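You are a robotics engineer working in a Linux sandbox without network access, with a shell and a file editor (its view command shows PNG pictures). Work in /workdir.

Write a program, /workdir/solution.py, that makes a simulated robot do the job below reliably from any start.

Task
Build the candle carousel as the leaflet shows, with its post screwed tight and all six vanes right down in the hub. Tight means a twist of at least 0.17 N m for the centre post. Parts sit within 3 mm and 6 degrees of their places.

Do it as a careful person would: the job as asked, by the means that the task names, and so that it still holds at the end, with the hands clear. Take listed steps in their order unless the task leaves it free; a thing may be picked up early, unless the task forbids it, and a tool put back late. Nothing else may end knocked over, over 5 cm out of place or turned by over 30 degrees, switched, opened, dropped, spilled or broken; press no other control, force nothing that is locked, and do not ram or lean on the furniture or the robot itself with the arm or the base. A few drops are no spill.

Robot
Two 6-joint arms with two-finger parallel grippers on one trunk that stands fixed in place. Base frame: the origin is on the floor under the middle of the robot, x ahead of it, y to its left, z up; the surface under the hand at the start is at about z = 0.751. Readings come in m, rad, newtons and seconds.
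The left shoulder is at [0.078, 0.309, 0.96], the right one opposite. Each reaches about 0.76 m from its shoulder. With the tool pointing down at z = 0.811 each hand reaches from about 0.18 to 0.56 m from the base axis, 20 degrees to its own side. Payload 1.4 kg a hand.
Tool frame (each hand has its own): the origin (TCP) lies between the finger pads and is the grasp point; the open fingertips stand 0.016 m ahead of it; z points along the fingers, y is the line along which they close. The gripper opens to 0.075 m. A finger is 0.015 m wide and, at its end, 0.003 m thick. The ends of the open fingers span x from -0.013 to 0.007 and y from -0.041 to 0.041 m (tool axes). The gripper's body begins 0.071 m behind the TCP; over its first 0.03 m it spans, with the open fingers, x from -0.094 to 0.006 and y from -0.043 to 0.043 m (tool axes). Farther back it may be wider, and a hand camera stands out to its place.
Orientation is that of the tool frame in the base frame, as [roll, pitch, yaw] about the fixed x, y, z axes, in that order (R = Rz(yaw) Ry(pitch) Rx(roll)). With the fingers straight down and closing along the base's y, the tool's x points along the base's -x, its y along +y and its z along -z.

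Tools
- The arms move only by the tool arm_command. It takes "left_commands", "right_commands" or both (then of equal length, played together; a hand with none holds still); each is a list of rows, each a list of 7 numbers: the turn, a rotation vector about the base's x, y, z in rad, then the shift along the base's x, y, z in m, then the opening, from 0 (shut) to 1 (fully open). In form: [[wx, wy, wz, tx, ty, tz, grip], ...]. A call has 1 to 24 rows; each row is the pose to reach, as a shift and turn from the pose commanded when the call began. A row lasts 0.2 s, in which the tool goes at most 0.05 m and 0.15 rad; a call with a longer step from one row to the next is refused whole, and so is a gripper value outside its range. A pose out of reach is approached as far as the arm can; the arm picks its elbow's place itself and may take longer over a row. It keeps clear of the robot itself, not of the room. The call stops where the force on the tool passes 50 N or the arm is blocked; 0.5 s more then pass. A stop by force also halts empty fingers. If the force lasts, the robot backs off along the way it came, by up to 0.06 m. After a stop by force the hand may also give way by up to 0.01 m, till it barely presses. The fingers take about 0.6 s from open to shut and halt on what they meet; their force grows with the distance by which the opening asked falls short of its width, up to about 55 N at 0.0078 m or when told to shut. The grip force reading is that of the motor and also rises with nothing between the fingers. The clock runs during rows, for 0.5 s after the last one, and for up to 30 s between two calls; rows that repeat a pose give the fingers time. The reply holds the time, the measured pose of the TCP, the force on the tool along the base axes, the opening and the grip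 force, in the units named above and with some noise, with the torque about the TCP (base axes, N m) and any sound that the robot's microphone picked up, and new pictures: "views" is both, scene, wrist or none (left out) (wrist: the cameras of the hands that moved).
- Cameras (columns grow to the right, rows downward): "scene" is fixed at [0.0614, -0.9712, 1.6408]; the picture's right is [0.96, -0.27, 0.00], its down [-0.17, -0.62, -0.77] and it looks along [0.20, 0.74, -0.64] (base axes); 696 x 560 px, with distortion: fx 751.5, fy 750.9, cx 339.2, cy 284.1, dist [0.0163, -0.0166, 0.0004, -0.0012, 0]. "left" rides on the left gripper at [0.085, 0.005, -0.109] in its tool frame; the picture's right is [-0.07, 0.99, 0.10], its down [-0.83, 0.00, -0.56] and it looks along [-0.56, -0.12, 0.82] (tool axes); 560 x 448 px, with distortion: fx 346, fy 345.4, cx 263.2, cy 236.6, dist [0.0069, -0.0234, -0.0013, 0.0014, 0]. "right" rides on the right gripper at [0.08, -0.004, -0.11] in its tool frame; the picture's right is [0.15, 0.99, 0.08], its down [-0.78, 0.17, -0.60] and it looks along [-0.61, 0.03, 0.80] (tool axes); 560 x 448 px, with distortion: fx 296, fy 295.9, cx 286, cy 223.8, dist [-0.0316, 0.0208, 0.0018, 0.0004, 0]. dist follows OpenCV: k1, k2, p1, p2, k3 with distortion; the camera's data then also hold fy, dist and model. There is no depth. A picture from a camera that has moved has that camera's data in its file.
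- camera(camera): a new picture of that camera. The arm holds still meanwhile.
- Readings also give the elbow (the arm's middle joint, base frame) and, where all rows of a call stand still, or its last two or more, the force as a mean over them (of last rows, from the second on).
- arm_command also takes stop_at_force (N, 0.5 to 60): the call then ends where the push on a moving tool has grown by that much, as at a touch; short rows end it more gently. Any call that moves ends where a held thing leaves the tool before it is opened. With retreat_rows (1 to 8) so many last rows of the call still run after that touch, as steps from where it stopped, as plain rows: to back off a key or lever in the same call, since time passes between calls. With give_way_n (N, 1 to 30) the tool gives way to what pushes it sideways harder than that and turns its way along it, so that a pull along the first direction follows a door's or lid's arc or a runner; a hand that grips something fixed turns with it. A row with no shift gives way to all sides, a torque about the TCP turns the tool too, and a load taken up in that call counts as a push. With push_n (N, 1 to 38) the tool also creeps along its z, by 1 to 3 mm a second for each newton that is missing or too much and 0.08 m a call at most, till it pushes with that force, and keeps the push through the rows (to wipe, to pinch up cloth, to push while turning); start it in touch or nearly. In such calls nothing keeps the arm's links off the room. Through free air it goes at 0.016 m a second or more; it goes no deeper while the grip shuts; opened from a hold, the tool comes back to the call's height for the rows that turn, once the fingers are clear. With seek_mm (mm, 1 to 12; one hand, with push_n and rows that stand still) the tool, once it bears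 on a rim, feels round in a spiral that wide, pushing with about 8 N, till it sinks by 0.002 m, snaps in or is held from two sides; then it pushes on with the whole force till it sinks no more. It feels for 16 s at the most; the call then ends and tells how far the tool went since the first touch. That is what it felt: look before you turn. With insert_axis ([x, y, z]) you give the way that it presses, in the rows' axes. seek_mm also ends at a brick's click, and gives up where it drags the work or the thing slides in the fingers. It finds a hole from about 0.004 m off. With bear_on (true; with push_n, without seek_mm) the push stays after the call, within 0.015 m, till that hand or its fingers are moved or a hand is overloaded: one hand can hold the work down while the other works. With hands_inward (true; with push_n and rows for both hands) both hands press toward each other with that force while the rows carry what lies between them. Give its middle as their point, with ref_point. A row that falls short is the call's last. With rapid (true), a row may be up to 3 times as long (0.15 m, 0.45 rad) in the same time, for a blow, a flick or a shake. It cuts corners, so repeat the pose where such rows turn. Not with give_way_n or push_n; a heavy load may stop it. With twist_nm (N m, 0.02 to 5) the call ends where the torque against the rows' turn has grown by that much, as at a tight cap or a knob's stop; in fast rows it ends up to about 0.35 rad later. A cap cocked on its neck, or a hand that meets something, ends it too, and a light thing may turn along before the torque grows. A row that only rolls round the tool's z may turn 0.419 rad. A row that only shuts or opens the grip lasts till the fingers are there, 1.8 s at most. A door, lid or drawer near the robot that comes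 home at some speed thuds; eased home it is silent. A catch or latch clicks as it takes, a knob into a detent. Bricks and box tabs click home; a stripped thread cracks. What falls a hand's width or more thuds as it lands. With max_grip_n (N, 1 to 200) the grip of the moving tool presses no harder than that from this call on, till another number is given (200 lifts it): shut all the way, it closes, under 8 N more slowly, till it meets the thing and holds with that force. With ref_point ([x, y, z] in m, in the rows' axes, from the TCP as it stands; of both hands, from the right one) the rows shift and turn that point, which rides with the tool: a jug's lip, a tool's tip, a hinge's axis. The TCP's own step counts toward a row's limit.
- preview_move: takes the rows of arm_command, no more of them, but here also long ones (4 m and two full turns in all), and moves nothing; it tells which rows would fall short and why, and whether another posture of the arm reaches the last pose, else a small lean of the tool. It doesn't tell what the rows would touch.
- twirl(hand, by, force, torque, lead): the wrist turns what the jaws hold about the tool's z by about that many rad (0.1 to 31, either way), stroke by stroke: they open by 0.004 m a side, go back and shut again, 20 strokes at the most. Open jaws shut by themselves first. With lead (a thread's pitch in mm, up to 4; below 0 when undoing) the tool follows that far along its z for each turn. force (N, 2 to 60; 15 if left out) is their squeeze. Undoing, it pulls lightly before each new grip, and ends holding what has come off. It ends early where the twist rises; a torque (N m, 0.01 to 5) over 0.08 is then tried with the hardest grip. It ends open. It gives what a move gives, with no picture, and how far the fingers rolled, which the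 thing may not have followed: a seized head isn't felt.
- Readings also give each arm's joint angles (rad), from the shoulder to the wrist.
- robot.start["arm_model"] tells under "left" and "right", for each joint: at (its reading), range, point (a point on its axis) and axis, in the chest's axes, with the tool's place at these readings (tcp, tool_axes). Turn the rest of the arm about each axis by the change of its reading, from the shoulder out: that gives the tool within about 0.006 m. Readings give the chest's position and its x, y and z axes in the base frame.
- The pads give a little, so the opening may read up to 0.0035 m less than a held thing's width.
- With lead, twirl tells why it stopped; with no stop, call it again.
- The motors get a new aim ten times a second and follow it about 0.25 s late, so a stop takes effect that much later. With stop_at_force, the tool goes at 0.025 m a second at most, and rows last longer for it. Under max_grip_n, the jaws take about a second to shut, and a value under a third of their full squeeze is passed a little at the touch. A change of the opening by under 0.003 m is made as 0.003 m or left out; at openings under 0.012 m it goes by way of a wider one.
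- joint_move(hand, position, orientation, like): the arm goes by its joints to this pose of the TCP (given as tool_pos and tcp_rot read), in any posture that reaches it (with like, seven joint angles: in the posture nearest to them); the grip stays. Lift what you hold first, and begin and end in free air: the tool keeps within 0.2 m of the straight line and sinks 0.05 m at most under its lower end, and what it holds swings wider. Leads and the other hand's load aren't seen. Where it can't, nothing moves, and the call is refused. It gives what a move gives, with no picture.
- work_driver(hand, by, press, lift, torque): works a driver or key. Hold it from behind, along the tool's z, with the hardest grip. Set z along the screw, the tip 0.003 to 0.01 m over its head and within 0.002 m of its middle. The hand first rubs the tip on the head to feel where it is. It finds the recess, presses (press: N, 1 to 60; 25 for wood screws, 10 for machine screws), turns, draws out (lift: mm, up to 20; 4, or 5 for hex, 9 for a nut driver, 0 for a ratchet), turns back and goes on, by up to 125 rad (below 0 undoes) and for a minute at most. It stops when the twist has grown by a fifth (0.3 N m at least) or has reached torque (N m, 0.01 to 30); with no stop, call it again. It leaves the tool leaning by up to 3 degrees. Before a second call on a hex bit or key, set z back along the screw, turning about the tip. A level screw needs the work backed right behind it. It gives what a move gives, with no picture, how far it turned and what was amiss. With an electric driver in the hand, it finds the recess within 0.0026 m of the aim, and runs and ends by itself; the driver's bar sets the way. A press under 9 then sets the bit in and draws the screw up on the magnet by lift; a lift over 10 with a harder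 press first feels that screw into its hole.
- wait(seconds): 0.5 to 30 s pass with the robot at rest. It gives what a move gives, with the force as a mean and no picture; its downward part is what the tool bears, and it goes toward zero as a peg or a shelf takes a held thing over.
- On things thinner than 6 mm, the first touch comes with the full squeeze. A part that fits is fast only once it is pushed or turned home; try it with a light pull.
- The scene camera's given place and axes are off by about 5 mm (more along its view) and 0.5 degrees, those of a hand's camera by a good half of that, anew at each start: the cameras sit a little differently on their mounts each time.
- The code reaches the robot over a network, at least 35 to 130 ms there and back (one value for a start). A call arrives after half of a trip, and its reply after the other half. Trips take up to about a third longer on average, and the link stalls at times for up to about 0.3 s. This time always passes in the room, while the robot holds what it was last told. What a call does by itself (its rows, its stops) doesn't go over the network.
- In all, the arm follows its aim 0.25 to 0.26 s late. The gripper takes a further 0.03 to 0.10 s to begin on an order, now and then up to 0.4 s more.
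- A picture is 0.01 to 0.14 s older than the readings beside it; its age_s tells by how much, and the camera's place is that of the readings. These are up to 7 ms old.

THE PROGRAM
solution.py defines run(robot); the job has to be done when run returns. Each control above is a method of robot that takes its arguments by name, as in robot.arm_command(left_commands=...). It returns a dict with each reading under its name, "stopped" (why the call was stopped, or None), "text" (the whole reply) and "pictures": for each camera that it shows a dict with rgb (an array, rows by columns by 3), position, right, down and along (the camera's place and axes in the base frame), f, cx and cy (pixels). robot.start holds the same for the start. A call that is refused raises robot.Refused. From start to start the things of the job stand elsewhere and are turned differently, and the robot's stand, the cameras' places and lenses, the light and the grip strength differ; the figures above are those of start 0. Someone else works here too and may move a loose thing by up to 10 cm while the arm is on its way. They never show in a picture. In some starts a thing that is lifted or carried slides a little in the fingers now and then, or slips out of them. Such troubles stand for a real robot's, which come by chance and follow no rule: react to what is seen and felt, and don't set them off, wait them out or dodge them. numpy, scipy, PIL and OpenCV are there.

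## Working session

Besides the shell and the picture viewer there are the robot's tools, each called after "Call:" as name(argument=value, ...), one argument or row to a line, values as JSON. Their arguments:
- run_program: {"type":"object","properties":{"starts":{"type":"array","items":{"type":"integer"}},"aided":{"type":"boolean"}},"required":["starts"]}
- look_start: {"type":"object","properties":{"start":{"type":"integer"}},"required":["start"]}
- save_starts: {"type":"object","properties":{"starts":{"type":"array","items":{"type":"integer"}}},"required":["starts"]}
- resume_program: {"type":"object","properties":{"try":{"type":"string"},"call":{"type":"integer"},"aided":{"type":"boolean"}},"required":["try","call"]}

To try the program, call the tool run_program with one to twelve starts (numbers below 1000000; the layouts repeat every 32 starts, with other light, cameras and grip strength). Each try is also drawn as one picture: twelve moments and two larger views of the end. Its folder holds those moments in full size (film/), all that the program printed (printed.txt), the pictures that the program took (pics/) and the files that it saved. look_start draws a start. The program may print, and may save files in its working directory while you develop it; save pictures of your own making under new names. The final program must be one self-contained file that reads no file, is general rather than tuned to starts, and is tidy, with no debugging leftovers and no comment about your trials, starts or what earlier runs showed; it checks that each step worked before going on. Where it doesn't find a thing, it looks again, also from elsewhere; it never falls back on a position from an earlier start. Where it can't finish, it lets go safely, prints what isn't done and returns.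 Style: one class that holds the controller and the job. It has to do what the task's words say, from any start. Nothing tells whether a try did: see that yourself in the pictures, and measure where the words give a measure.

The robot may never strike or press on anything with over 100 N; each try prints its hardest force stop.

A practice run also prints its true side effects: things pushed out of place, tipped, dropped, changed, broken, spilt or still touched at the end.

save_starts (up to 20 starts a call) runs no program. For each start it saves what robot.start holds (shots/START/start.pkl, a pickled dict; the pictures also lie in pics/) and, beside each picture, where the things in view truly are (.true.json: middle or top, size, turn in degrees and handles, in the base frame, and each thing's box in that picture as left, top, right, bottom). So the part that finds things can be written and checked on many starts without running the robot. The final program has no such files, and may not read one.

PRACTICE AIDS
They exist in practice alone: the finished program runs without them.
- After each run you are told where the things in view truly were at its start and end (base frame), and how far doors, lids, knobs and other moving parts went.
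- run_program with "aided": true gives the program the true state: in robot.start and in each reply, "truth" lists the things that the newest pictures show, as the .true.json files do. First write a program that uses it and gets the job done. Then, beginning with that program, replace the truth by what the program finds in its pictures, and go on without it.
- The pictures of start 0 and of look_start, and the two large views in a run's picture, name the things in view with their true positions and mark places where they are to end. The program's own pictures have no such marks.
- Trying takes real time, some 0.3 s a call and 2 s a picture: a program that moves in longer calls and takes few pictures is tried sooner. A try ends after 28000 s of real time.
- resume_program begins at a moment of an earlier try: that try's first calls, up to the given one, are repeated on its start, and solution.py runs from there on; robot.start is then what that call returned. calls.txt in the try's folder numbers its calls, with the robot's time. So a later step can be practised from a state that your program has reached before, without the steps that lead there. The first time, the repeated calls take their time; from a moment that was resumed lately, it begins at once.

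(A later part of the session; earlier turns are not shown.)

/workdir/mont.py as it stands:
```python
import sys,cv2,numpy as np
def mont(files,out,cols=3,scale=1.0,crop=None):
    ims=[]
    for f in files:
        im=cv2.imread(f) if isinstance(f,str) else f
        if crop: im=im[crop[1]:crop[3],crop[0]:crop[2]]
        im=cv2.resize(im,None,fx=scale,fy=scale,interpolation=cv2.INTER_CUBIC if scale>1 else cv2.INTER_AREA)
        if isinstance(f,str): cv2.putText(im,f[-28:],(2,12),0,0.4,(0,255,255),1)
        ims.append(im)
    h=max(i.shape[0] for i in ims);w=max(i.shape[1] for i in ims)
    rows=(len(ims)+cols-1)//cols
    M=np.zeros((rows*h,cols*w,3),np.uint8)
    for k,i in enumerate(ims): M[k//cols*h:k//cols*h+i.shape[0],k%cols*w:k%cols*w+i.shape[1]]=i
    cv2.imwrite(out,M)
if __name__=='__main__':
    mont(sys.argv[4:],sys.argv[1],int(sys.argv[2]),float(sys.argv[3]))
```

```bash
cd /workdir && cat src/p_job.py
```

```text
    # ------------------------------------------------------------ moving the stand

    def handles(self, thing, sites, leans, round_=True, play=0.018):
        """Offers, for the free arms, to hold a standing thing by these sites (frame in the thing, site)."""
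        offers = []
        for T, site in sites:
            grasps = make_grasps(site, self.scale, round_, leans, play)
            grasps.T, grasps.costs = T @ grasps.T, grasps.costs + abs(grasps.lean - 22) / 40
            offers += [(arm, thing, grasps) for arm in self.arms if not arm.load]
        return offers

    def stand_handles(self):
        if self.fitted["post"]:
            return self.handles(self.base, [(self.seats("post")[0], SITES["post"][0])], (15, 60))
        return self.handles(self.base, [(np.eye(4), (cup + 27 * Z, 0, 2 * CUP_R, 4, 0)) for cup in CUPS], (0, 45))

    def shove(self, grasp, moves):
        """Leads what the fingers are round through these moves, and leaves it there."""
        arm = grasp.arm
        self.follow(arm, moves[np.r_[:len(moves), -1, -1]] @ self.aim(arm), lead=1)
        self.let_go(arm)
        grasp.thing.T = self.aim(arm) @ shift(0.035 * Z) @ inv(grasp.T)
        self.locate(arm, grasp.thing)
        self.park(arm)

    def place_stand(self, gain=0.015):
        """Slides the base to where both arms reach it best, if that is better by this much."""
        here, radius = self.base.T[:3, 3], BASE_R * self.scale
        places = here + np.vstack([0 * Z, grid(*[np.arange(-0.2, 0.201, 0.01)] * 2, [0])])
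        others = [thing for thing in self.things if thing not in self.stand()]
        blocks = [b for thing in others for b in placed(thing.blocks, thing.T)]
        room = distance(blocks, np.linspace(here, places, 12) + 0.004 * Z, 0.2) - radius
        deep = apply(inv(self.bench), places)[:, 0]
        near = np.min([norm((places - middle(thing))[:, :2], axis=1) for thing in others], axis=0)
        costs = (np.max([norm((places - arm.shoulder)[:, :2], axis=1) for arm in self.arms], axis=0).clip(0.43)
                 + (0.35 - places[:, 0]).clip(0) + 0.6 * (0.115 - deep).clip(0) + 5 * (radius + 0.02 - deep).clip(0)
                 + (0.15 - near).clip(0) + (0.025 - room[-1]).clip(0) + 0.05 * norm(places - here, axis=1))
        best = np.argmin(costs + (room.min(0) < min(0.012, room[0, 0] - 1 * MM)))
        if costs[best] > costs[0] - gain or self.hub or self.started:
            return
        moves = shift(np.linspace(0, 1, 22)[:, None] * (places[best] - here))
        grasp = self.reach_for(self.stand_handles(), moves[[10, -1]])
        self.take(grasp, 40)
        self.shove(grasp, moves)

    def swing(self, by, start=0.0):
        """Moves that turn clockwise about the post, from start by this many degrees."""
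        turns = start + np.linspace(0, by, int(abs(by) / 6) + 2)[1:, None]
        return about(self.base.T[:3, 3], -turns * DEG * Z)

    def turn_stand(self):
        """Turns the stand by its post, to bring another cup within reach."""
        moves = self.swing(45)
        grasp = self.reach_for(self.stand_handles(), moves[-1:])
        self.take(grasp, 40)
        self.shove(grasp, moves)

    def askew(self, arm, poses):
        """How far these tool poses face off the heading in which vanes are fitted and watched best."""
        return wrap(heading(-poses[:, :3, 0]) - 0.6 * heading(self.base.T[:3, 3] - arm.shoulder))

    def turn_hub(self, arm, grasp, within):
        """Turns the hub, by a vane between loose fingers, till a free slot suits this arm with this grasp."""
        for _ in range(3):
            turns = self.askew(arm, self.hub.T @ self.seats("vane")[self.free_seats("vane")] @ grasp) / DEG
            by = turns[abs(turns).argmin()]
            if abs(by) < within or not self.fitted["vane"]:
                break
            by = np.clip(by + np.sign(by) * within / 2 * (len(turns) > 1), -125, 125)
            stems = [(self.seats("vane")[k], ((18, 0, 1), 0, 3.8, 4, 0)) for k in self.fitted["vane"]]
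            offers = self.handles(self.hub, stems, (0, 30), False, 0.013)
            moves = self.swing(by if self.best_grasp(offers, self.swing(by)[::-4]) else by / 2)
            self.shove(self.reach_for(offers, moves[::-4]), moves)

    # ------------------------------------------------------------ fitting

    def host(self, kind):
        return self.hub if kind == "vane" else self.base

    def seats(self, kind):
        seats = FITS[kind].seats.copy()
        seats[:, :3, 3] *= self.scale
        return seats

    def free_seats(self, kind):
        return [k for k in range(len(FITS[kind].seats)) if k not in self.fitted[kind]]

    def lacking(self, kind):
        """How many parts of this kind are still loose."""
        return len(self.free_seats(kind)) - bool(self.started and self.started.kind == kind)

    def choose_seat(self, arm):
        """Gives the load the free seat that the arm reaches best; tells whether there is one."""
        part, kind = arm.load, arm.load.kind
        numbers, spins = grid(self.free_seats(kind), [0] if kind == "vane" else range(0, 360, 10)).astype(int).T
        seats = self.seats(kind)[numbers] @ pose(spins[:, None] * DEG * Z)
        home = self.host(kind).T @ seats @ inv(arm.hold)
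        stops = [home, shift((FITS[kind].entry * self.scale + 0.014) * Z) @ home, home @ shift(-0.03 * Z)]
        stops += [self.swing(60)[-1] @ home] * (kind == "post")
        costs = self.rate(arm, stops, arm.grasp.width + 0.009, least=0.002 if kind == "vane" else 0.006)
        costs += (kind == "vane") * abs(self.askew(arm, home))
        part.number, part.seat = numbers[costs.argmin()], seats[costs.argmin()]
        self.log = costs.min()  # dev
        return costs.min() < np.inf

    def over_seat(self, arm, height):
        """The tool's pose that holds the load this high above its seat."""
        return self.host(arm.load.kind).T @ arm.load.seat @ shift(height * Z) @ inv(arm.hold)

    def bring_over(self, arm, height):
        """Carries the load over a free seat; where it reaches none, the other hand turns one toward it."""
        host = self.host(arm.load.kind)
        for _ in range(10):
            if self.choose_seat(arm):
                goal = self.over_seat(arm, height)
                self.travel(arm, goal)
                self.see_hold(arm)
                self.locate(arm, host)
                if apart(goal, self.over_seat(arm, height), 12, 15) < 1:
                    return
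            else:
                self.park(arm)
                if host is self.hub:
                    self.turn_hub(arm, inv(arm.hold), 15)
                else:
                    self.turn_stand()
        raise Setback(f"no seat can be reached with the {arm.load.kind}")

    def watch_seat(self, arm, part):
        """Has the other hand watch the seat, clear of where this one will go and of where it is told to go to push."""
        fit_, seat = FITS[part.kind], self.host(part.kind).T @ part.seat
        homes = (seat @ inv(part.T) @ self.aim(arm))[None]
        if part.kind == "post":
            homes = self.swing(90)[::3] @ self.aim(arm)
        q, give = inverse(arm.shoulder, homes)[0], self.give(arm, homes)
        sweep = forward(arm.shoulder, np.vstack(np.linspace(q, q + fit_.pushes[-1] * give, 3)))[0]
        mouth = apply(seat, (fit_.foot + fit_.entry) * self.scale * Z)
        self.watch(self.other(arm), mouth, 12 if part.kind == "hub" else 22, sweep)

    def measure(self, arm, part):
        """Sees with both cameras how the part stands to its seat: its height, its foot's miss and its skew."""
        views, host = [self.look(arm), self.look(self.other(arm))], self.host(part.kind)
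        part.doubt = doubt(6, 6 if part.kind in ("vane", "hub") else 0.1, 4)
        host.doubt = doubt(0.5, 10, 6, 4) if host is self.base else doubt(3, 10, 6, 4)
        views = fit(views, [part, host], self.around(part, host), ROUGH[:1] + ROUGH, (0.6 * DEG, 3 * MM))
        self.log = views  # dev
        if min(part.match, host.match) < 0.55:
            raise Setback(f"the {part.kind} or its seat isn't where it should be")
        if arm.load:
            arm.hold = inv(views[0].tool) @ part.T
        off = inv(host.T @ part.seat) @ part.T
        foot = apply(off, FITS[part.kind].foot * self.scale * Z)
        skew = norm(twist(off)[:3]) if part.kind == "vane" else angle(off[:3, 2], Z)
        return Record(height=off[2, 3], miss=norm(foot[:2]), skew=skew)

    def line_up(self, arm, height):
        """Brings the load exactly over its seat, at this height."""
        for above in (0.003, 0, 0, 0, 0):
            self.settle(arm, self.over_seat(arm, height + above), (2 if above else 0.5) * MM)
            off = self.measure(arm, arm.load)
            if not above and off.miss < 0.4 * FITS[arm.load.kind].play * MM and off.skew < 1.5 * DEG:
                break

    def start_part(self, arm):
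        """Lines the load up over its seat under the other hand's camera, and lowers it into the seat's mouth."""
        part = arm.load
        entry = FITS[part.kind].entry * self.scale
        self.bring_over(arm, entry + 0.016)
        self.watch_seat(arm, part)
        self.measure(arm, part)
        for _ in range(3):
            self.line_up(arm, entry + 0.003)
            above = self.aim(arm)
            self.glide(arm, self.over_seat(arm, entry - 0.005), 0.0005)
            off = self.measure(arm, part)
            if off.miss < FITS[part.kind].play * MM and off.height < entry + 1 * MM:
                self.started = part
                return
            self.glide(arm, shift(0.008 * Z) @ above, 0.001)
            self.measure(arm, part)
        raise Setback(f"the {part.kind} missed its seat")

    def ease_off(self, arm, push):
        """Takes the push away without moving the tool."""
        self.follow(arm, between(self.aim(arm), self.tool(arm), np.linspace(0, 1, 8)), 0, np.linspace(push, 0, 8))

    def push_home(self, arm):
        """Pushes the load down, harder each time, till it is seen to sit."""
        part, push, height = arm.load, 0, np.inf
        self.grip(arm, 0, FITS[part.kind].squeeze)
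        self.measure(arm, part)
        for harder in FITS[part.kind].pushes:
            parts = (np.arange(1, 21) / 14).clip(0, 1)
            self.follow(arm, between(self.aim(arm), self.over_seat(arm, -1 * MM), parts),
                        np.r_[[0.5] * 16, 0.3, 0, 0, 0], push + parts * (harder - push))
            push, off = harder, self.measure(arm, part)
            if off.height < 0.3 * MM or height - 0.3 * MM < off.height < 1 * MM or off.miss > 3 * MM:
                break
            height = off.height
        self.ease_off(arm, push)

    def twist_felt(self, arm):
        """The torque about the post with which it resists the hand."""
        force, torque = (np.array(self.reply[f"{arm.side}_ft_{key}"]) for key in ("force", "torque"))
        return (torque + np.cross(self.tool(arm)[:3, 3] - self.base.T[:3, 3], force))[2]

    def tighten(self, arm, stroke):
        """Turns the post while pressing the base onto the table, till it resists; returns the greatest twist."""
        start, push, twists = self.aim(arm), FITS["post"].pushes[-1], []
        self.follow(arm, [start] * 8, 0, np.linspace(0, push, 8))
        for turned in range(0, stroke, 4):
            self.follow(arm, self.swing(4, turned)[[-1] * 3] @ start, 0, push)
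            twists.append(self.twist_felt(arm))
            if twists[-1] > 0.55 or sum(felt > 0.3 for felt in twists) > 3:
                break
        self.log = twists  # dev
        self.ease_off(arm, push)
        return max(twists)

    def stroke(self, arm, by, push):
        """Turns the post clockwise under a light push; returns the twist at the end."""
        poses = self.swing(by) @ self.aim(arm)
        self.follow(arm, poses[np.r_[:len(poses), -1, -1, -1]], 0, push * np.arange(1, len(poses) + 4).clip(0, 3) / 3)
        felt = self.twist_felt(arm)
        self.log = [felt]  # dev
        self.ease_off(arm, push)
        return felt

    def screw_home(self, post):
        """Screws the post down stroke by stroke, then tightens it; returns the arm."""
        offers = self.handles(post, [(np.eye(4), SITES["post"][0])], (15, 60))
        by = next((by for by in (80, 60) if self.best_grasp(offers, self.swing(by + 10)[-1:])), 40)
        grasp = self.reach_for(offers, self.swing(by + 10)[-1:])
        arm, hard, first = grasp.arm, False, shift(-post.T[:3, 3]) @ self.aim(grasp.arm)
        self.watch_seat(arm, post)
        off = self.measure(arm, post)
        for _ in range(2400 // by):
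            before = self.base.T
            self.take(grasp, 200 if hard else 30)
            felt = self.tighten(arm, by) if hard else self.stroke(arm, by, FITS["post"].pushes[1])
            self.grip(arm, grasp.opening)
            arm.load = None
            self.locate(arm, self.base)
            post.T = self.base.T @ post.seat @ shift(off.height * Z)
            off = self.measure(arm, post)
            if hard and felt > TIGHT and off.height < 1 * MM:
                return arm
            hard = felt > 0.13 or abs(wrap(heading(self.base.T[:3, 0]) - heading(before[:3, 0]), np.pi / 2)) > 6 * DEG
            goal = shift(post.T[:3, 3]) @ first
            self.follow(arm, self.swing(-by, by) @ goal)
            self.settle(arm, goal, 1.2 * MM)
        raise Setback("the post doesn't come tight")

    def fetch(self, kind):
        """Gets a part into a hand by a grasp with which it can be fitted; returns the arm."""
        arm = next((arm for arm in self.arms if arm.load), None)
        if not arm:
            self.place_stand(0.04)
            arm = self.pick(kind)
        for _ in range(3):
            if not arm.grasp.final:
                arm = self.hand_over(arm)
        return arm

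    def take_again(self, part):
        """Takes hold of a part that stands in its seat, and has the other hand watch; returns the arm."""
        site = ((12, 0, 3), 0, 3.8, 5, 0) if part.kind == "vane" else SITES[part.kind][0]
        grasp = self.reach_for(self.handles(part, [(np.eye(4), site)], FITS[part.kind].leans[::2], part.kind != "vane", 0.011))
        self.take(grasp, FITS[part.kind].squeeze)
        self.watch_seat(grasp.arm, part)
        return grasp.arm

    def install(self, kind):
        """Fetches a part, fits it and checks that it sits. After a setback it goes on from where things stand."""
        arm = None
        if not self.started:
            arm = self.fetch(kind)
            self.start_part(arm)
        part = self.started
        if kind == "post":
            if arm:
                self.stroke(arm, 60, FITS[kind].pushes[0])
                self.let_go(arm, 0.018)
                self.park(self.other(arm))
            arm = self.screw_home(part)
        else:
            arm = arm or self.take_again(part)
            self.push_home(arm)
        self.let_go(arm)
        off = self.measure(arm, part)
        if off.height > 1.5 * MM or off.miss > 2 * MM or off.skew > 5 * DEG:
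            raise Setback(f"the {kind} doesn't sit right down")
        self.fitted[kind].append(part.number)
        self.started = None
        if kind == "hub":
            self.hub = part
        else:
            host = self.host(kind)
            host.shape = joined(host.shape, part.shape, part.seat)
            host.blocks = host.blocks + placed(part.blocks, part.seat)
            self.things.remove(part)
        self.park(self.other(arm))
        self.park(arm)

    # ------------------------------------------------------------ the job

    def free_hands(self, keep):
        """After a setback: lets go of what stands, lifts away what is carried and, unless it is kept, sets it down."""
        for arm in self.arms:
            try:
                self.steady(arm)
            except self.robot.Refused:
                self.park(self.other(arm))
                self.steady(arm)
            if arm.aiming is not None:
                self.letdowns.append(arm.aiming)
            carried = arm.load and arm.load not in (*self.stand(), self.other(arm).load) and self.holds(arm)
            if not carried and (arm.load or arm.aiming is not None):
                self.let_go(arm)
            arm.aiming = None
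        for arm in sorted(self.arms, key=lambda arm: bool(arm.load)):
            if arm.load and not keep:
                self.put_down(arm)
            self.park(arm)

    def persist(self, task, *arguments):
        """Does a task; after each setback it frees the hands, looks again and has another go."""
        for attempt in range(ATTEMPTS):
            try:
                if attempt:
                    self.free_hands(keep=attempt % 2)
                    if self.bench is not None:
                        self.survey(1.5)
                return task(*arguments)
            except (Setback, self.robot.Refused) as why:
                print(f"Setback: {why}.")
                self.on_setback()  # dev
        raise Setback("no further way to try")

    def build(self):
        try:
            for task in (self.get_bearings, self.place_stand, self.tune_arms):
                self.persist(task)
            for kind, fit_ in FITS.items():
                while len(self.fitted[kind]) < len(fit_.seats):
                    self.persist(self.install, kind)
            print("The carousel is built.")
        except Setback:
            left = {kind: len(fit_.seats) - len(self.fitted[kind]) for kind, fit_ in FITS.items()}
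            print("Not done. Still to fit:", ", ".join(f"{count} {kind}" for kind, count in left.items() if count))
            self.free_hands(keep=False)
```

```bash
cd /workdir && cat src/n_survey.py src/b_shapes.py
```

```text
    # ------------------------------------------------------------ getting to know the table

    def tour(self, arm, stray=0.0):
        """Pictures of this arm's half of the table from high above it; with stray, from new places."""
        views, outward = [], np.sign(arm.shoulder[1])
        for stop in TOUR:
            offsets = self.chance.uniform(-1, 1, (200, 5)) * np.linspace(0, 2, 200)[:, None]
            swing, reach, lean, turn, height = (np.r_[stop, 0.25] + offsets * [10, 0.04, 10, 30, 0.04]).T
            poses = (pose(outward * swing[:, None] * DEG * Z, np.r_[arm.shoulder[:2], self.table])
                     @ shift(np.c_[reach, 0 * reach, height]) @ hand_turn(0, lean * DEG)
                     @ pose(outward * turn[:, None] * DEG * Z))
            costs = abs(norm(offsets, axis=1) - stray) + 9 * (self.joints(arm, poses)[1] < 0)
            self.travel(arm, self.choose(arm, poses, costs, 0.025, opening=OPEN), OPEN)
            views.append(self.look(arm))
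        return views

    def circle(self, arm, target, count, ranges):
        """Pictures of the target from postures as different as can be."""
        poses = self.viewpoints(arm, target, ranges, gaze=18)
        poses, views = poses[self.clearance(arm, poses, OPEN) > 0.025], []
        if len(poses) >= count:
            q = self.joints(arm, poses)[0] * [3, 1.5, 1, 1.5, 2, 0.7]
            chosen = [int(np.argmin(norm(q - q.mean(0), axis=1)))]
            while len(chosen) < count:
                chosen.append(int(np.argmax(norm(q[:, None] - q[chosen], axis=2).min(1))))
            for k in sorted(chosen, key=lambda k: q[k, 5]):
                self.travel(arm, poses[k], OPEN)
                views.append(self.look(arm))
        self.park(arm)
        return views

    def sight_base(self, view):
        """The base's pose in the camera's frame, however wrong the camera's own pose may be."""
        base = self.make_thing("base", self.base.T)
        base.doubt = doubt(6, 6, 30)
        slide_onto(view, base, "blue", 120)
        self.refine([view], base, ROUGH[:1] + ROUGH)
        return Record(view=view, seen=inv(view.T) @ base.T, spread=base.spread, match=base.match)

    def calibrate(self, views):
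        """Finds the joints' errors, the parts' size and the base's pose that explain all these views of the base."""
        sights = [sight for sight in map(self.sight_base, views) if sight.match > 0.45]
        if min(sum(sight.view.arm is arm for sight in sights) for arm in self.arms) < 4:
            raise Setback("the base can't be seen well enough")
        kept, start = [dict(vars(arm)) for arm in self.arms], sights[0].view.T @ sights[0].seen
        spreads = np.r_[np.array([1, 1, 1.5, 2.5, 2, 3]) * DEG, 0.015, [0.25 * DEG] * 3, [0.7 * MM] * 3]

        def misses(x):
            for arm, values in zip(self.arms, x[5:].reshape(2, -1) * spreads):
                arm.offsets, arm.sag = values[:6], 0.015 + values[6]
                arm.mount = pose(values[7:10], values[10:]) @ arm.seen_mount
            self.base.T = pose((heading(start[:3, 0]) + x[0]) * Z, start[:3, 3] + x[1:4])
            result = [x[5:]]
            for sight in sights:
                self.place_view(sight.view)
                miss = twist(inv(sight.view.T @ shift(x[4] * sight.seen[:3, 3]) @ sight.seen) @ self.base.T)
                miss[2] = wrap(miss[2], np.pi / 2)
                miss = np.linalg.solve(np.linalg.cholesky(2 * sight.spread + np.diag(doubt(.2, .2, .7) ** 2)), miss)
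                result.append(miss / (1 + miss @ miss / 20) ** 0.35)
            return np.concatenate(result)

        x = least_squares(misses, np.zeros(5 + 2 * len(spreads)), x_scale="jac").x
        self.log = np.sqrt(np.mean(misses(x) ** 2)), len(sights), len(views)  # dev
        if np.sqrt(np.mean(misses(x) ** 2)) > 1.5:
            for arm, values in zip(self.arms, kept):
                vars(arm).update(values)
            raise Setback("the views of the base don't agree")
        self.set_scale(self.scale * (1 + x[4]))
        self.base.shape, self.base.blocks, self.table = self.shapes["base"], self.blocks["base"], self.base.T[2, 3]
        for view in views:
            self.place_view(view)

    def around(self, *things):
        """The other things that may hide these."""
        return [other for other in self.things if other not in things and gap(other, things[0]) < 0.25
                and not other.kind == things[0].kind == "base"]

    def refine(self, views, thing, passes=CLOSE):
        """Fits the thing to the views, and tells whether it is there. Base and hub may have turned any amount."""
        others, starts, tries = self.around(thing), [thing.T], []
        if thing.kind in PERIODS:
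            plain = Record(T=thing.T, doubt=thing.doubt, shape=Record(pieces=thing.shape.pieces[:1], marks=[]))
            fit(views, [plain], others, passes[:-2])
            period, plain.shape = PERIODS[thing.kind], thing.shape
            span = 2 * np.pi if self.fitted["vane" if thing.kind == "hub" else "candle"] else period
            spin_onto(views[:1], plain, span)
            starts += list(plain.T @ pose(np.arange(0, span - 0.01, period)[:, None] * Z))
        for thing.T in starts:
            fit(views, [thing], others, passes)
            tries.append(dict(vars(thing)))
        vars(thing).update(max(tries, key=lambda t: t["support"] - 10 * angle(t["T"][:3, 0], starts[0][:3, 0])))
        return thing.match > 0.55 and min(filled(view, thing, others) for view in views) > 0.75

    @staticmethod
    def best_views(thing, views, weights):
        dots = apply(thing.T, np.vstack([piece.corners for piece in thing.shape.pieces]))
        shown = [(sample(weight, project(view, dots[None])) > 0).mean() ** 2 / norm(view.T[:3, 3] - dots[0])
                 for view, weight in zip(views, weights)]
        return [views[k] for k in np.argsort(shown)[:-4:-1] if shown[k] >= 0.3 * max(shown)]

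    def verify(self, kind, guesses, views, weights, spreads):
        """Fits each guessed pose to the views that show it best, and adds the thing if one of them holds."""
        views, held = self.best_views(self.make_thing(kind, guesses[0]), views, weights), []
        for T in guesses:
            thing = self.make_thing(kind, T)
            thing.doubt = spreads
            thing.log = (0, [], views, T)  # dev
            if self.refine(views, thing) or kind in FIXTURES:
                held += [thing] * all(gap(thing, other) > 0.012 for other in self.things if other.kind == kind)
        held = sorted(held, key=lambda thing: thing.support)[-1:]
        self.things += held
        return held

    def find(self, kind, count, views, hidden=()):
        """Adds up to count things of this kind that the views show: first those in racks, then those elsewhere."""
        found, weights = [], [usable(view) for view in views]
        for board in self.things:
            for place in RACKS.get((board.kind, kind), ()):
                found += self.verify(kind, [board.T @ shift(place * self.scale)], views, weights, doubt(1.5, 3, 5, 2))
        if len(found) >= count:
            return
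        weights = [usable(view, [*hidden, *found]) for view in views]
        lies = [pose(pitch * DEG * Y) @ pose(roll * DEG * X) for roll, pitch in LIES.get(kind, [(0, 0)])]
        spreads = doubt(8, 8, 6, 4) if kind in LIES else doubt(0.1, 3, 10, 1)
        headings = heading(-self.bench[:3, 1]) + np.array([-1, 1]) * (20 if kind == "leaflet" else 180) * DEG
        poses = likely_poses(views, weights, self.shapes[kind], lies, headings, self.area, self.table,
                             0.018 * (kind in LIES))
        racked = len(found)
        for _ in range(2 * (count - racked) + 3):
            if racked + sum(thing.match > 0.85 for thing in found[racked:]) == count or len(poses) == 0:
                break
            centres = (poses @ shift(self.shapes[kind].pieces[0].centre))[:, :3, 3]
            near = norm(centres - centres[0], axis=1) < 0.03
            guesses, rest = [], poses[near]
            while len(rest) and len(guesses) < len(lies):
                guesses.append(rest[0])
                rest = rest[(angle(rest[:, 2, :3], rest[0, 2, :3]) > 0.2)
                            | (angle(rest[:, :3, 0], rest[0, :3, 0]) > 0.6) & (kind == "vane")]
            for thing in self.verify(kind, guesses, views, weights, spreads):
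                found.append(thing)
                near |= distance(placed(thing.blocks, thing.T), centres) < 0.02
            poses = poses[~near]
        for thing in sorted(found[racked:], key=lambda thing: -thing.support)[count - racked:]:
            self.things.remove(thing)

    def find_parts(self, kind, count, views):
        """Finds loose parts, leaving out of the pictures what might be taken for them."""
        plain = {"vane": ["slate"], "post": ["slate", "pale"]}.get(kind, ["slate", "pale", "brown"])
        hidden = [Record(T=thing.T, shape=Record(pieces=[p for p in thing.shape.pieces if p.stuff not in plain]))
                  for thing in self.things]
        self.find(kind, count, views, hidden)

    def find_table(self, views):
        """Finds the table's front edge, the leaflet and the two boards."""
        green = evidence(views, [usable(view) for view in views], "green", [self.table])[..., 0] > 0.4
        centre = (self.base.T if self.bench is None else self.bench)[1, 3]
        columns = np.flatnonzero(abs(PLACES[0, :, 1] - centre) < 0.3)
        edge = PLACES[ndimage.binary_opening(green, np.ones((5, 5))).argmax(0)[columns], columns]
        slope, start = theilslopes(edge[:, 0], edge[:, 1], method="joint")[:2]
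        if self.bench is None:
            self.bench = pose(-np.arctan(slope) * Z, [start + slope * centre, centre, self.table])
        deep, wide, _ = np.moveaxis(apply(inv(self.bench), PLACES), 2, 0)
        self.area = (deep > 0.008) & (deep < 0.65) & (abs(wide) < 0.6)
        for kind in FIXTURES:
            self.find(kind, 1, views, self.things)

    def find_base(self, views):
        """Puts the base, with what stands on it, where the views show a wide patch of blue."""
        blue = evidence(views, [usable(view) for view in views], "blue", [self.table + BASE_TOP * self.scale])[..., 0]
        score = np.where(self.area, ndimage.gaussian_filter(blue.clip(0, 1), 0.045 / CELL), 0)
        if score.max() < 0.15:
            raise Setback("the base isn't in sight")
        move = shift(PLACES.reshape(-1, 3)[score.argmax()] + self.table * Z - self.base.T[:3, 3])
        for thing in self.stand():
            thing.T = move @ thing.T

    def stand(self):
        """The carousel as far as it is built."""
        return [thing for thing in (self.base, self.hub, self.started) if thing]

    def find_stand(self, views):
        """Finds the base anew, and then the hub on it."""
        weights = [usable(view) for view in views]
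        self.find_base(views)
        for host, spreads in ((self.base, doubt(0.5, 10, 15, 3)), (self.hub, doubt(3, 10, 4, 2))):
            if host:
                before, host.doubt = host.T, spreads
                self.refine(self.best_views(host, views, weights), host, ROUGH[:1] + ROUGH)
                for thing in self.stand()[self.stand().index(host) + 1:]:
                    thing.T = host.T @ inv(before) @ thing.T

    def fence_in(self):
        """Bars the low air all round the work, where other things may stand unseen."""
        rims = [apply(inv(self.bench) @ thing.T, block_dots(thing.blocks, 0.1))[:, None] + ring(0.04, 0, count=4)
                if thing.kind in BOARDS else apply(inv(self.bench), middle(thing)) + ring(0.115, 0, count=4)
                for thing in self.things if thing.kind != "leaflet"]
        deep, wide, _ = np.vstack([rim.reshape(-1, 3) for rim in rims]).T
        left, right = wide.max(), wide.min()
        self.fences = placed([block((0, left, 0), (1, 1, 0.135)), block((0, -1, 0), (1, right, 0.135)),
                              block((deep[wide > -0.1].max(), 0, 0), (1, 1, 0.135)),
                              block((deep[wide < 0.1].max(), -1, 0), (1, 0, 0.135)),
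                              block((-1, max(left, 0.6), 0), (1, 1, 0.22))], self.bench)

    def make_map(self, views):
        """Finds everything anew in these views."""
        fixtures = [thing for thing in self.things if thing.kind in FIXTURES]
        self.find_stand(views)
        self.things = self.stand()
        self.find_table(views)
        self.things += [thing for thing in fixtures if all(thing.kind != found.kind for found in self.things)]
        for kind in ("post", "hub", "candle", "vane"):
            if self.lacking(kind):
                self.find_parts(kind, self.lacking(kind), views)
        if sum(thing.kind in FIXTURES for thing in self.things) < len(FIXTURES):
            raise Setback("the leaflet or a board isn't in sight")
        self.fence_in()

    def survey(self, stray=0.0):
        """Looks over the table, and closely at where a grasp last failed. With a part in hand, only at the stand."""
        free, views = [arm for arm in self.arms if not arm.load], []
        for arm in free:
            views += self.tour(arm, stray)
            for T in self.letdowns[-1:]:
                views += self.circle(arm, T[:3, 3], 3, [0.2, 0.25])
            self.park(arm)
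        if len(free) == 2:
            self.make_map(views)
        else:
            self.find_stand(views)

    def get_bearings(self):
        """A first look at the table, and a first calibration, from high above everything."""
        views, sights = [], []
        self.park(self.left)
        for arm in (self.right, self.left):
            tour = self.tour(arm)
            self.find_fingers(arm, tour)
            views += tour
            self.find_base(tour)
            sights += self.circle(arm, self.base.T[:3, 3], 5, [0.32, 0.36, 0.41, 0.46])
        self.calibrate(sights)
        for view in views:
            self.place_view(view)
        self.make_map(views + sights)

    def tune_arms(self):
        """Calibrates the arms in the postures in which they will work."""
        self.calibrate([view for arm in self.arms
                        for view in self.circle(arm, self.base.T[:3, 3], 7, [0.2, 0.24, 0.28, 0.33])])
        self.survey(0.8)

# ---------------------------------------------------------------- shapes

BASE_R, BASE_TOP, WASHER_TOP, STUD_TOP = 70, 16.6, 20.2, 28.6
CUP_FLOOR, CUP_TOP, CUP_R, CUP_BORE = 17.6, 31.25, 9.7, 7.2
CUPS = 48.05 * unit(np.array([[1., 1, 0], [-1, 1, 0], [-1, -1, 0], [1, -1, 0]]))
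POST_R, POST_TOP, PIN_TOP = 11, 120.9, 145.8
CANDLE_R, CANDLE_TOP = 5.82, 68.8
HUB_R, HUB_TOP, SLOT_R, SLOT_DEPTH = 24, 24.1, 15.35, 15.8
STEM_HALF, TAB_DEPTH, BLADE_END = 5.9, 23.4, 81.7
BOARDS = {"vane board": [((-120, -129.5, 0), (120, 129.5, 5), "slate"), ((-110, -102, 5), (-87, 102, 30), "pale"),
                         ((7, -102, 5), (30, 102, 30), "pale")],
          "post board": [((-120, -129.5, 0), (120, 129.5, 10.5), "pale"), ((-94, -97, 10.5), (94, -60, 27), "brown")]}
LEAFLET_SHEET = pose(54.4 * DEG * X, -0.0965 * Y)


def ring(radius, z, centre=(0, 0), count=32):
    a = np.arange(count) * 2 * np.pi / count
    return np.c_[centre[0] + radius * np.cos(a), centre[1] + radius * np.sin(a), np.full(count, z)]


def lathe(*profile, centre=(0, 0), count=32):
    return np.vstack([ring(radius, z, centre, count) for radius, z in profile])


def make_shape(pieces, marks=(), scale=MM):
    """A shape from convex pieces (corners, stuff) and flat marks on them (corners, stuff, sign).

    A mark's sign is 1 where the stuff lies inside it and -1 where it lies around it.
    """
    items = [Record(corners=c * scale, stuff=stuff, sign=1) for c, stuff in pieces]
    for item in items:
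        item.planes = np.unique(ConvexHull(item.corners).equations.round(6), axis=0)
        item.centre = (item.corners.min(0) + item.corners.max(0)) / 2
        item.radius = norm(item.corners - item.centre, axis=1).max()
    return Record(pieces=items, marks=[Record(corners=c * scale, stuff=s, sign=g) for c, s, g in marks])


def part_shapes(scale):
    """The shapes of the carousel's parts at this scale (metres per nominal millimetre)."""
    cups = [(lathe((CUP_R, BASE_TOP), (CUP_R, CUP_TOP), centre=c), "brass") for c in CUPS]
    rims = [(ring(r, CUP_TOP, c), "brass", sign) for c in CUPS for r, sign in ((CUP_R, 1), (CUP_BORE, -1))]
    disc = lathe((BASE_R, 2.9), (BASE_R, 11.8), (65, 16.3), count=72)
    washer = lathe((12.75, BASE_TOP), (12.75, WASHER_TOP))
    post = [(lathe((12.95, 0), (12.95, 7.8), (10.5, 11.3)), "brown"),
            (lathe((10.5, 11.3), (6.85, 27.7)), "brown"),
            (lathe((6.85, 27.7), (6.72, 75.6)), "brown"),
            (lathe((6.72, 75.6), (POST_R, 88.2), (POST_R, POST_TOP - 3), (7, POST_TOP)), "brown"),
            (lathe((1.5, POST_TOP), (1.5, PIN_TOP), count=8), None)]
    candle = lathe((5.3, 0), (CANDLE_R, 1.8), (CANDLE_R, CANDLE_TOP - 2.4), (4.1, CANDLE_TOP), count=24)
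    hub = lathe((HUB_R - .8, 0), (HUB_R, .8), (HUB_R, HUB_TOP - .8), (HUB_R - .8, HUB_TOP), count=60)
    slot = grid([SLOT_R - 5.25, SLOT_R + 5.25], [-2.33, 2.33], [HUB_TOP])
    slots = [(apply(pose(k * 60 * DEG * Z), slot), "dark", 1) for k in range(6)]
    corner = np.linspace(104.6, 0, 7) * DEG
    half = np.vstack([[31.1, 10.2], np.c_[BLADE_END - 7.4 + 7.4 * np.cos(corner), 13.75 + 7.4 * np.sin(corner)]])
    blade = np.array([[x, y * side, z] for x, y in half for side in (-1, 1) for z in (-0.7, 0.7)])
    vane = [apply(pose(30 * DEG * X), blade), grid([-4.6, 36], [-1.9, 1.9], [-STEM_HALF, STEM_HALF]),
            grid([-4.6, 4.6], [-1.9, 1.9], [-TAB_DEPTH, STEM_HALF])]
    sheet = apply(LEAFLET_SHEET, grid([-0.21, 0.21], [0, 0.326], [-0.002, 0]))
    return {"base": make_shape([(disc, "blue"), (washer, "brass")] + cups, rims, scale),
            "post": make_shape(post, (), scale),
            "candle": make_shape([(candle, "red")], (), scale),
            "hub": make_shape([(hub, "red")], slots, scale),
            "vane": make_shape([(corners, "pale") for corners in vane], (), scale),
            "leaflet": make_shape([(sheet, "white")], (), 1.0),
            **{kind: make_shape([(grid(*zip(low, high)), stuff) for low, high, stuff in boxes], (), scale)
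               for kind, boxes in BOARDS.items()}}


def joined(shape, part, T):
    """The shape with a part added at T."""
    pieces = make_shape([(apply(T, piece.corners), piece.stuff) for piece in part.pieces], (), 1.0).pieces
    return Record(pieces=shape.pieces + pieces, marks=shape.marks)


def gripper_shape(opening):
    """Fingers and body of a gripper, in its tool frame."""
    cuts = np.array([[[5.3, 0, 16], [5.3, 2.6, 16], [-6.7, 0, 16], [-6.7, 2.6, 16]],
                     [[4.8, 0, -11], [4.8, 8.4, -11], [-29.5, .5, -11], [-29.5, 8.4, -11]],
                     [[6.2, 3, -58], [6.2, 26.2, -58], [-80, 6.4, -58], [-80, 26.2, -58]]]) + Y * opening / MM / 2
    fingers = [(cuts[k:k + 2].reshape(-1, 3) * [1, side, 1], "dark") for k in (0, 1) for side in (-1, 1)]
    wide = max(45, opening / MM / 2 + 30)
    return make_shape(fingers + [(grid([-95, 9], [-wide, wide], [-92, -57]), None),
                                 (grid([-72, -16], [-28, 28], [-200, -92]), None)])
```

```bash
cd /workdir && cat dev.py core.py; cat src/a_geom.py
```

```text
# ================================================================ development only
import pickle,time,builtins,os,traceback,sys
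np.set_printoptions(precision=3,suppress=True,linewidth=200,legacy='1.25')
_lf=open('out.txt','w')
def print(*a): builtins.print(*a,file=_lf,flush=True)
def mm(v): return (np.asarray(v)*1e3).round(1)
def fm(v,k=1): return '('+' '.join('%.*f'%(k,x) for x in np.ravel(v))+')'
def tw(T): t=twist(T);return '%sd %smm'%(fm(t[:3]/DEG),fm(t[3:]*1e3))
NAMES={'base':'carousel base','post':'centre post','hub':'vane hub','candle':'candle','vane':'wooden vane','leaflet':'leaflet','post board':'post board','vane board':'vane board'}
CEN={'post':[0,0,72.8],'hub':[0,0,12],'candle':[0,0,37],'vane':[38.3,0,-5.5],'base':[0,0,15.5]}
class Spy:
    def __init__(s,r): s.r=r;s.start=r.start;s.Refused=r.Refused;s.n=0;s.truth={};s.t=0;s.last_truth=[];s.note(r.start)
    def note(s,r):
        s.t=r.get('time',s.t)
        if r.get('truth') is not None and r.get('pictures'): s.last_truth=r['truth']
    def __getattr__(s,k):
        def f(**kw):
            s.n+=1;r=getattr(s.r,k)(**kw);s.note(r)
            ex=[l for l in r['text'].split('\n') if l and not l.startswith(('time','left_','right_','chest','taken','left joints','right joints'))]
            if ex:print('  !#%d'%s.n,k,' | '.join(ex)[:260])
            return r
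        return f
class Stop(Exception):pass
class Dev(Carousel):
    limit=99
    def __init__(s,robot):
        Carousel.__init__(s,Spy(robot));os.makedirs('views',exist_ok=True)
    def say(s,*a): print('#%d t%.0f'%(s.robot.n,s.robot.t),*a)
    def look(s,arm):
        v=Carousel.look(s,arm);v.n=s.robot.n;v.truth=s.robot.last_truth
        pickle.dump(dict(rgb=v.rgb.round().astype(np.uint8),valid=np.packbits(v.valid>0),focal=v.focal,centre=v.centre,T=v.T,tool=v.tool,told=v.told,side=arm.side,opening=v.opening,white=arm.white,other=(s.width(s.other(arm)),v.hands[1].T),truth=v.truth,scale=s.scale,table=s.table,things=s.things),open('views/%04d.pkl'%v.n,'wb'))
        return v
    def true(s,name,near=None):
        L=[t for t in s.robot.last_truth if t['name'].endswith(name) and 'centre' in t]
        if near is not None:L.sort(key=lambda t:norm(np.array(t['centre'])-near))
        return L
    def vs(s,t,TR=None):
        c=s.spot(t,CEN.get(t.kind,[0,0,0]));L=[u for u in TR or s.robot.last_truth if u['name'].endswith(NAMES[t.kind]) and 'centre' in u]
        if not L:return ''
        u=min(L,key=lambda u:norm(u['centre']-c))
        return 'err%s tilt %.0f/%d'%(fm((c-u['centre'])*1e3,0),angle(t.T[:3,2],Z)/DEG,u['tilt'])+(' dyaw %.0f'%(wrap(heading(t.T[:3,0])-u['yaw']*DEG)/DEG) if t.kind=='vane' else '')
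    def check(s,tag):
        s.say('CHECKPOINT',tag);pickle.dump({**{k:v for k,v in vars(s).items() if k not in('robot','reply','log')},'n':s.robot.n,'last_reply':{k:v for k,v in s.reply.items() if k!='pictures'}},open('state_%d.pkl'%s.robot.n,'wb'))
    def st(s,arm):
        T=s.tool(arm);A=s.aim(arm)
        return 'lag%s F%s w%.1f'%(fm((T[:3,3]-A[:3,3])*1e3),fm(s.reply[arm.side+'_ft_force'],0),s.reply[arm.side+'_width']*1e3)
    def snap(s,view,things,tag,**k): cv2.imwrite('views/%04d_%s.jpg'%(view.n,tag),draw(view,things,text='%d %s'%(view.n,tag),**k),[1,92])
    def calibrate(s,V):
        s.log=None
        try:Carousel.calibrate(s,V)
        finally:s.say('cal',s.log,'scale %.3f'%(s.scale*1e3),[round(b['size'][0]/.14,3) for b in s.true('base')],s.vs(s.base))
    def make_map(s,V):
        try:Carousel.make_map(s,V)
        finally:
            TR=[t for v in V for t in v.truth];s.say('map',len(s.things),'missing',{k:n for k in FITS for n in [s.lacking(k)-sum(t.kind==k and t not in s.stand() for t in s.things)] if n},'edge %.2f'%s.bench[0,3],'base',fm(s.base.T[:3,3],3),'%.2f'%s.base.match)
            for t in s.things:
                if t.kind in SITES and(t.T[2,2]<.99 or t.match<.7):print('     ',t.kind,fm(middle(t),2),'%.2f'%t.match,s.vs(t,TR))
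    def locate(s,arm,t):
        s.log=None
        try:Carousel.locate(s,arm,t)
        finally:
            if s.log:s.say(' locate',t.kind,tw(inv(s.log[1])@t.T),'m%.2f'%t.match,s.vs(t));s.snap(s.log[0],[t],'loc',pad=25)
    def see_hold(s,arm):
        t=arm.load
        try:Carousel.see_hold(s,arm)
        finally:s.say(' held',tw(inv(s.log[1])@t.T),'m%.2f'%getattr(t,'match',0),s.st(arm));s.snap(s.log[0],[t],'held',pad=25)
    def reach_for(s,offers,moves=()):
        g=Carousel.reach_for(s,offers,moves);s.say('grasp',g.arm.side,g.thing.kind,'cost %.1f'%g.cost,'final' if g.final else 'relay','w%.0f'%(g.width*1e3),'lean %.0f'%(angle(g.T[:3,2],-Z)/DEG),'slack %.2f'%s.joints(g.arm,s.aim(g.arm))[1],s.st(g.arm));return g
    def take(s,g,f):
        try:Carousel.take(s,g,f)
        except Setback:s.say(' take',s.st(g.arm));raise
    def choose_seat(s,arm):
        r=Carousel.choose_seat(s,arm);s.say('seat',arm.load.number,'cost %.1f'%s.log);return r
    def measure(s,arm,t):
        h=s.host(t.kind)
        try:return Carousel.measure(s,arm,t)
        finally:
            o=inv(h.T@t.seat)@t.T;f=apply(o,FITS[t.kind].foot*s.scale*Z);b=s.true('base')
            s.say('  meas',t.kind,'h%.1f'%(o[2,3]*1e3),fm(f[:2]*1e3),fm(twist(o)[:3]/DEG if t.kind=='vane' else o[:2,2]/DEG),'m%.2f %.2f'%(t.match,h.match),s.st(arm),*['B%s %d %d'%(fm(np.array(u['centre'][:2])*1e3,0),u['yaw'],u['tilt']) for u in b],*['P%d'%u['yaw'] for u in s.true(NAMES['post' if t.kind=='post' else 'hub'])[:t.kind in('post','vane')]])
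            for v in s.log:s.snap(v,[t,h],'meas',pad=15)
    def stroke(s,arm,*a):
        r=Carousel.stroke(s,arm,*a);s.say('stroke %.2f'%r);return r
    def tighten(s,arm,stroke):
        r=Carousel.tighten(s,arm,stroke);s.say('tighten',fm(s.log,2));return r
    def on_setback(s):
        s.say('   at',' > '.join(f.name for f in traceback.extract_tb(sys.exc_info()[2])[1:]));s.check('setback');Dev.limit-=1
        if Dev.limit<=0:raise Stop()
    def persist(s,task,*a):
        name=task.__name__
        if not a:
            if name in vars(s).setdefault('passed',[]):return
        s.check(name+' '+' '.join(a))
        if s.until and s.until(s,name,*a):raise Stop()
        Carousel.persist(s,task,*a);s.passed.append(name)
def draw(view,things,size=420,others=(),full=False,pad=12,text=None):
    U=[project(view,apply(t.T,outline(view,t,[o for o in [*things,*others] if o is not t]+view.hands,2)[0])) for t in things]
    uv=np.vstack(U+[np.zeros((0,2))]);ins=(uv>0).all(1)&(uv<view.valid.shape[::-1]).all(1)
    lo,hi=(np.zeros(2),np.array(view.valid.shape[::-1],float)) if full or not ins.any() else (uv[ins].min(0)-pad,uv[ins].max(0)+pad)
    k=size/(hi-lo).max()
    im=cv2.warpAffine(view.rgb[...,::-1],np.array([[k,0,-lo[0]*k],[0,k,-lo[1]*k]]),(size,int(size*0.8) if full else size),flags=cv2.INTER_CUBIC).clip(0,255).astype(np.uint8)
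    for j,u in enumerate(U):
        for p in ((u-lo)*k).clip(-1e4,1e4): cv2.circle(im,tuple((p*16).astype(int)),11 if k>1.5 else 5,[(255,255,0),(255,0,255),(0,255,0)][j%3],-1,cv2.LINE_AA,4)
    if text:cv2.putText(im,text,(2,12),0,0.42,(0,0,0),3);cv2.putText(im,text,(2,12),0,0.42,(0,255,255),1)
    return im
class _U(pickle.Unpickler):
    def find_class(s,m,n): return Record if n in('Record','SimpleNamespace') else super().find_class(m,n)
import types as _t
Record.__reduce__=lambda s:(_t.SimpleNamespace,(),{k:v for k,v in vars(s).items() if k!='log'})
def resume(robot,path):
    s=Dev.__new__(Dev);s.robot=Spy(robot);s.reply=robot.start;os.makedirs('views',exist_ok=True);vars(s).update(_U(open('/workdir/runs/'+path,'rb')).load());s.robot.n=s.n
    s.set_scale(s.scale);reshape(s)
    for a in s.arms:vars(a).setdefault('astray',False)
    return s
def reshape(s):
    for t in s.things:t.shape,t.blocks=s.shapes[t.kind],s.blocks[t.kind]
    for k,L in s.fitted.items():
        for i in L if k!='hub' else ():h=s.host(k);h.shape=joined(h.shape,s.shapes[k],s.seats(k)[i]);h.blocks=h.blocks+placed(s.blocks[k],s.seats(k)[i])
def go(robot,state=None,until=None,limit=99,recover=False):
    Dev.limit=limit;s=resume(robot,state) if state else Dev(robot);Dev.until=staticmethod(until) if until else None;t=time.time();c=time.process_time()
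    try:
        if recover:s.free_hands(True);s.survey(1.5)
        s.build()
    except Stop:pass
    except Exception:print(traceback.format_exc())
    s.say('END real %.0f cpu %.0f'%(time.time()-t,time.process_time()-c),{k:len(v) for k,v in s.fitted.items()});return s
import glob,os
_src=''.join(open(_f).read() for _f in sorted(glob.glob('/workdir/src/[a-y]_*.py')))+open('/workdir/dev.py').read().replace("_lf=open('out.txt','w')","_lf=sys.stdout")
open('/tmp/all.py','w').write(_src);exec(compile(_src,'/tmp/all.py','exec'))
from mont import mont
def rundir(run): return glob.glob('/workdir/runs/%s'%(run if '_' in run else run+'*'))[0]
def loadf(f):
    v=Record(**_U(open(f,'rb')).load());v.rgb=v.rgb.astype(np.float32);v.n=int(f.split('/')[-1][:-4])
    if v.valid.ndim==1:v.valid=np.unpackbits(v.valid).reshape(v.rgb.shape[:2])
    v.valid=v.valid.astype(np.float32);v.maps=colour_maps(v.rgb,v.white)
    v.hands=[Record(shape=gripper_shape(v.opening),T=v.tool),Record(shape=gripper_shape(v.other[0]),T=v.other[1])];return v
def load(run,n): return loadf(rundir(run)+'/views/%04d.pkl'%n)
def state(run,n,views=None):
    """controller + views (range of call numbers) re-placed with the calibration"""
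    D=rundir(run);s=Carousel.__new__(Carousel);vars(s).update(_U(open(D+'/state_%s.pkl'%n,'rb')).load());s.set_scale(s.scale);V=[];TR={};s.reply=getattr(s,'last_reply',None)
    for f in sorted(glob.glob(D+'/views/*.pkl')):
        if views and views[0]<=int(f.split('/')[-1][:-4])<=views[1]:
            v=loadf(f);v.arm=getattr(s,v.side);v.white=v.arm.white;v.maps=colour_maps(v.rgb,v.white);s.place_view(v);V.append(v)
            for t in v.truth or []:
                if 'centre' in t:TR[(t['name'],tuple(t['centre']))]=t
    return s,V,list(TR.values())
def bgr(v): return v.rgb[...,::-1].astype(np.uint8).copy()
def named(TR,n): return [t for t in TR if t['name'].endswith(n)]
def grey(m,size=None):
    im=cv2.cvtColor((m*255).clip(0,255).astype(np.uint8),cv2.COLOR_GRAY2BGR);return cv2.resize(im,(size,int(size*.8)),interpolation=cv2.INTER_AREA) if size else im
"""Builds the candle carousel: post, four candles, hub and six vanes, in the leaflet's order.

Every part is found by fitting its outline to the hand cameras' pictures. The arms first
calibrate themselves on the carousel's base; from then on all poses are true ones, in metres
in the robot's base frame. The parts' own measures are in millimetres at their smallest size.
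"""
import cv2
import numpy as np
from numpy.linalg import inv, norm
from scipy import ndimage
from scipy.optimize import least_squares
from scipy.spatial import ConvexHull
from scipy.spatial.transform import Rotation
from scipy.stats import theilslopes

DEG = np.pi / 180
MM = 1e-3
X, Y, Z = np.eye(3)


class Record:
    """A bag of named values."""

    def __init__(self, **values):
        vars(self).update(values)


# ---------------------------------------------------------------- poses

def pose(turn=(0, 0, 0), place=(0, 0, 0)):
    """4 x 4 poses from rotation vectors and places (one or many)."""
    turn, place = np.broadcast_arrays(np.asarray(turn, float), np.asarray(place, float))
    T = np.zeros(turn.shape[:-1] + (4, 4))
    T[..., :3, :3] = Rotation.from_rotvec(turn.reshape(-1, 3).copy()).as_matrix().reshape(turn.shape + (3,))
    T[..., :3, 3] = place
    T[..., 3, 3] = 1
    return T


def shift(by):
    return pose(place=by)


def frame(place, z, x):
    """The pose at this place with this z axis, its x axis as near to x as can be."""
    T = shift(place)
    T[:3, 2] = unit(z)
    T[:3, 1] = unit(np.cross(z, x))
    T[:3, 0] = np.cross(T[:3, 1], T[:3, 2])
    return T


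def about(point, turn):
    """A turn about an axis through this point."""
    return pose(turn, point) @ shift(-np.asarray(point))


def twist(T):
    """Rotation vector and place of a pose, as six numbers."""
    return np.concatenate([Rotation.from_matrix(T[..., :3, :3]).as_rotvec(), T[..., :3, 3]], -1)


def apart(A, B, degrees, millimetres):
    """How far poses differ, counting so many degrees or millimetres as one."""
    return norm(twist(inv(A) @ B) / np.repeat([degrees * DEG, millimetres * MM], 3), axis=-1)


def between(A, B, parts):
    """Poses on the straight way from A to B."""
    parts = np.asarray(parts)[:, None]
    T = pose(parts * twist(B @ inv(A))[:3]) @ A
    T[:, :3, 3] = A[:3, 3] + parts * (B[:3, 3] - A[:3, 3])
    return T


def apply(T, points):
    return np.asarray(points) @ T[:3, :3].T + T[:3, 3]


def unit(v):
    return v / np.maximum(norm(v, axis=-1, keepdims=True), 1e-12)


def heading(v):
    return np.arctan2(v[..., 1], v[..., 0])


def angle(a, b):
    return np.arccos(np.clip((unit(a) * unit(b)).sum(-1), -1, 1))


def wrap(a, period=2 * np.pi):
    return (a + period / 2) % period - period / 2


def grid(*axes):
    """All combinations of the values, one per row."""
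    return np.stack(np.meshgrid(*axes, indexing="ij"), -1).reshape(-1, len(axes)).astype(float)


# ---------------------------------------------------------------- the arm

SHOULDER_OUT, UPPER_ARM, WRIST_LINK = 0.02, 0.264, 0.074
FOREARM, FOREARM_BEND = np.hypot(0.245, 0.06), np.arctan2(0.06, 0.245)
WRIST_TO_TCP = np.array([0.044, 0, 0.1663])
TOOL_AHEAD = pose(Y * np.pi / 2)
JOINT_LOW = np.array([-2.5, -1.53, 0.035, -1.535, -1.535, -2.059])
JOINT_HIGH = np.array([2.5, 2.05, 3.05, 1.535, 1.535, 2.059])
OPEN = 0.075


def forward(shoulder, q):
    """Tool pose, and the places of elbow, wrist pitch joint and wrist, for joint angles."""
    q = np.asarray(q)[..., None]
    out = np.cos(q[..., 0, :]) * X + np.sin(q[..., 0, :]) * Y
    upper = q[..., 1, :]
    fore = upper + q[..., 2, :] - FOREARM_BEND
    last = upper + q[..., 2, :] + q[..., 3, :]
    elbow = shoulder + SHOULDER_OUT * out + UPPER_ARM * (np.sin(upper) * out + np.cos(upper) * Z)
    knuckle = elbow + FOREARM * (np.sin(fore) * out + np.cos(fore) * Z)
    wrist = knuckle + WRIST_LINK * (np.sin(last) * out + np.cos(last) * Z)
    T = (pose(q[..., 0, :] * Z, wrist) @ pose((last - np.pi / 2) * Y) @ pose(q[..., 4, :] * Z)
         @ pose(q[..., 5, :] * X) @ TOOL_AHEAD @ shift(WRIST_TO_TCP))
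    return T, elbow, knuckle, wrist


def jacobian(shoulder, q):
    """Turn and shift of the tool for each joint's motion, one joint per row."""
    T, moved = forward(shoulder, q)[0], forward(shoulder, q + 1e-5 * np.eye(6))[0]
    return np.c_[twist(moved @ inv(T))[:, :3], moved[:, :3, 3] - T[:3, 3]] / 1e-5


def inverse(shoulder, T):
    """Joint angles for tool poses, and how far they stay from the arm's limits (below 0: out of reach)."""
    wrist = T[..., :3, 3] - T[..., :3, :3] @ WRIST_TO_TCP - shoulder
    swing = heading(wrist)
    R = pose(-swing[..., None] * Z) @ T @ TOOL_AHEAD.T
    pitch = np.arctan2(-R[..., 2, 0], R[..., 0, 0])
    side = np.arcsin(np.clip(R[..., 1, 0], -1, 1))
    roll = np.arctan2(-R[..., 1, 2], R[..., 1, 1])
    out = norm(wrist[..., :2], axis=-1) - SHOULDER_OUT - WRIST_LINK * np.cos(pitch)
    up = wrist[..., 2] + WRIST_LINK * np.sin(pitch)
    stretch = (out ** 2 + up ** 2 - UPPER_ARM ** 2 - FOREARM ** 2) / (2 * UPPER_ARM * FOREARM)
    bend = np.arccos(np.clip(stretch, -1, 1))
    upper = np.arctan2(out, up) - np.arctan2(FOREARM * np.sin(bend), UPPER_ARM + FOREARM * np.cos(bend))
    elbow = bend + FOREARM_BEND
    q = np.stack([swing, upper, elbow, pitch + np.pi / 2 - upper - elbow, side, roll], -1)
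    slack = np.minimum(q - JOINT_LOW, JOINT_HIGH - q).min(-1)
    return q, np.minimum(slack, 1.5 * (0.96 - stretch))
```

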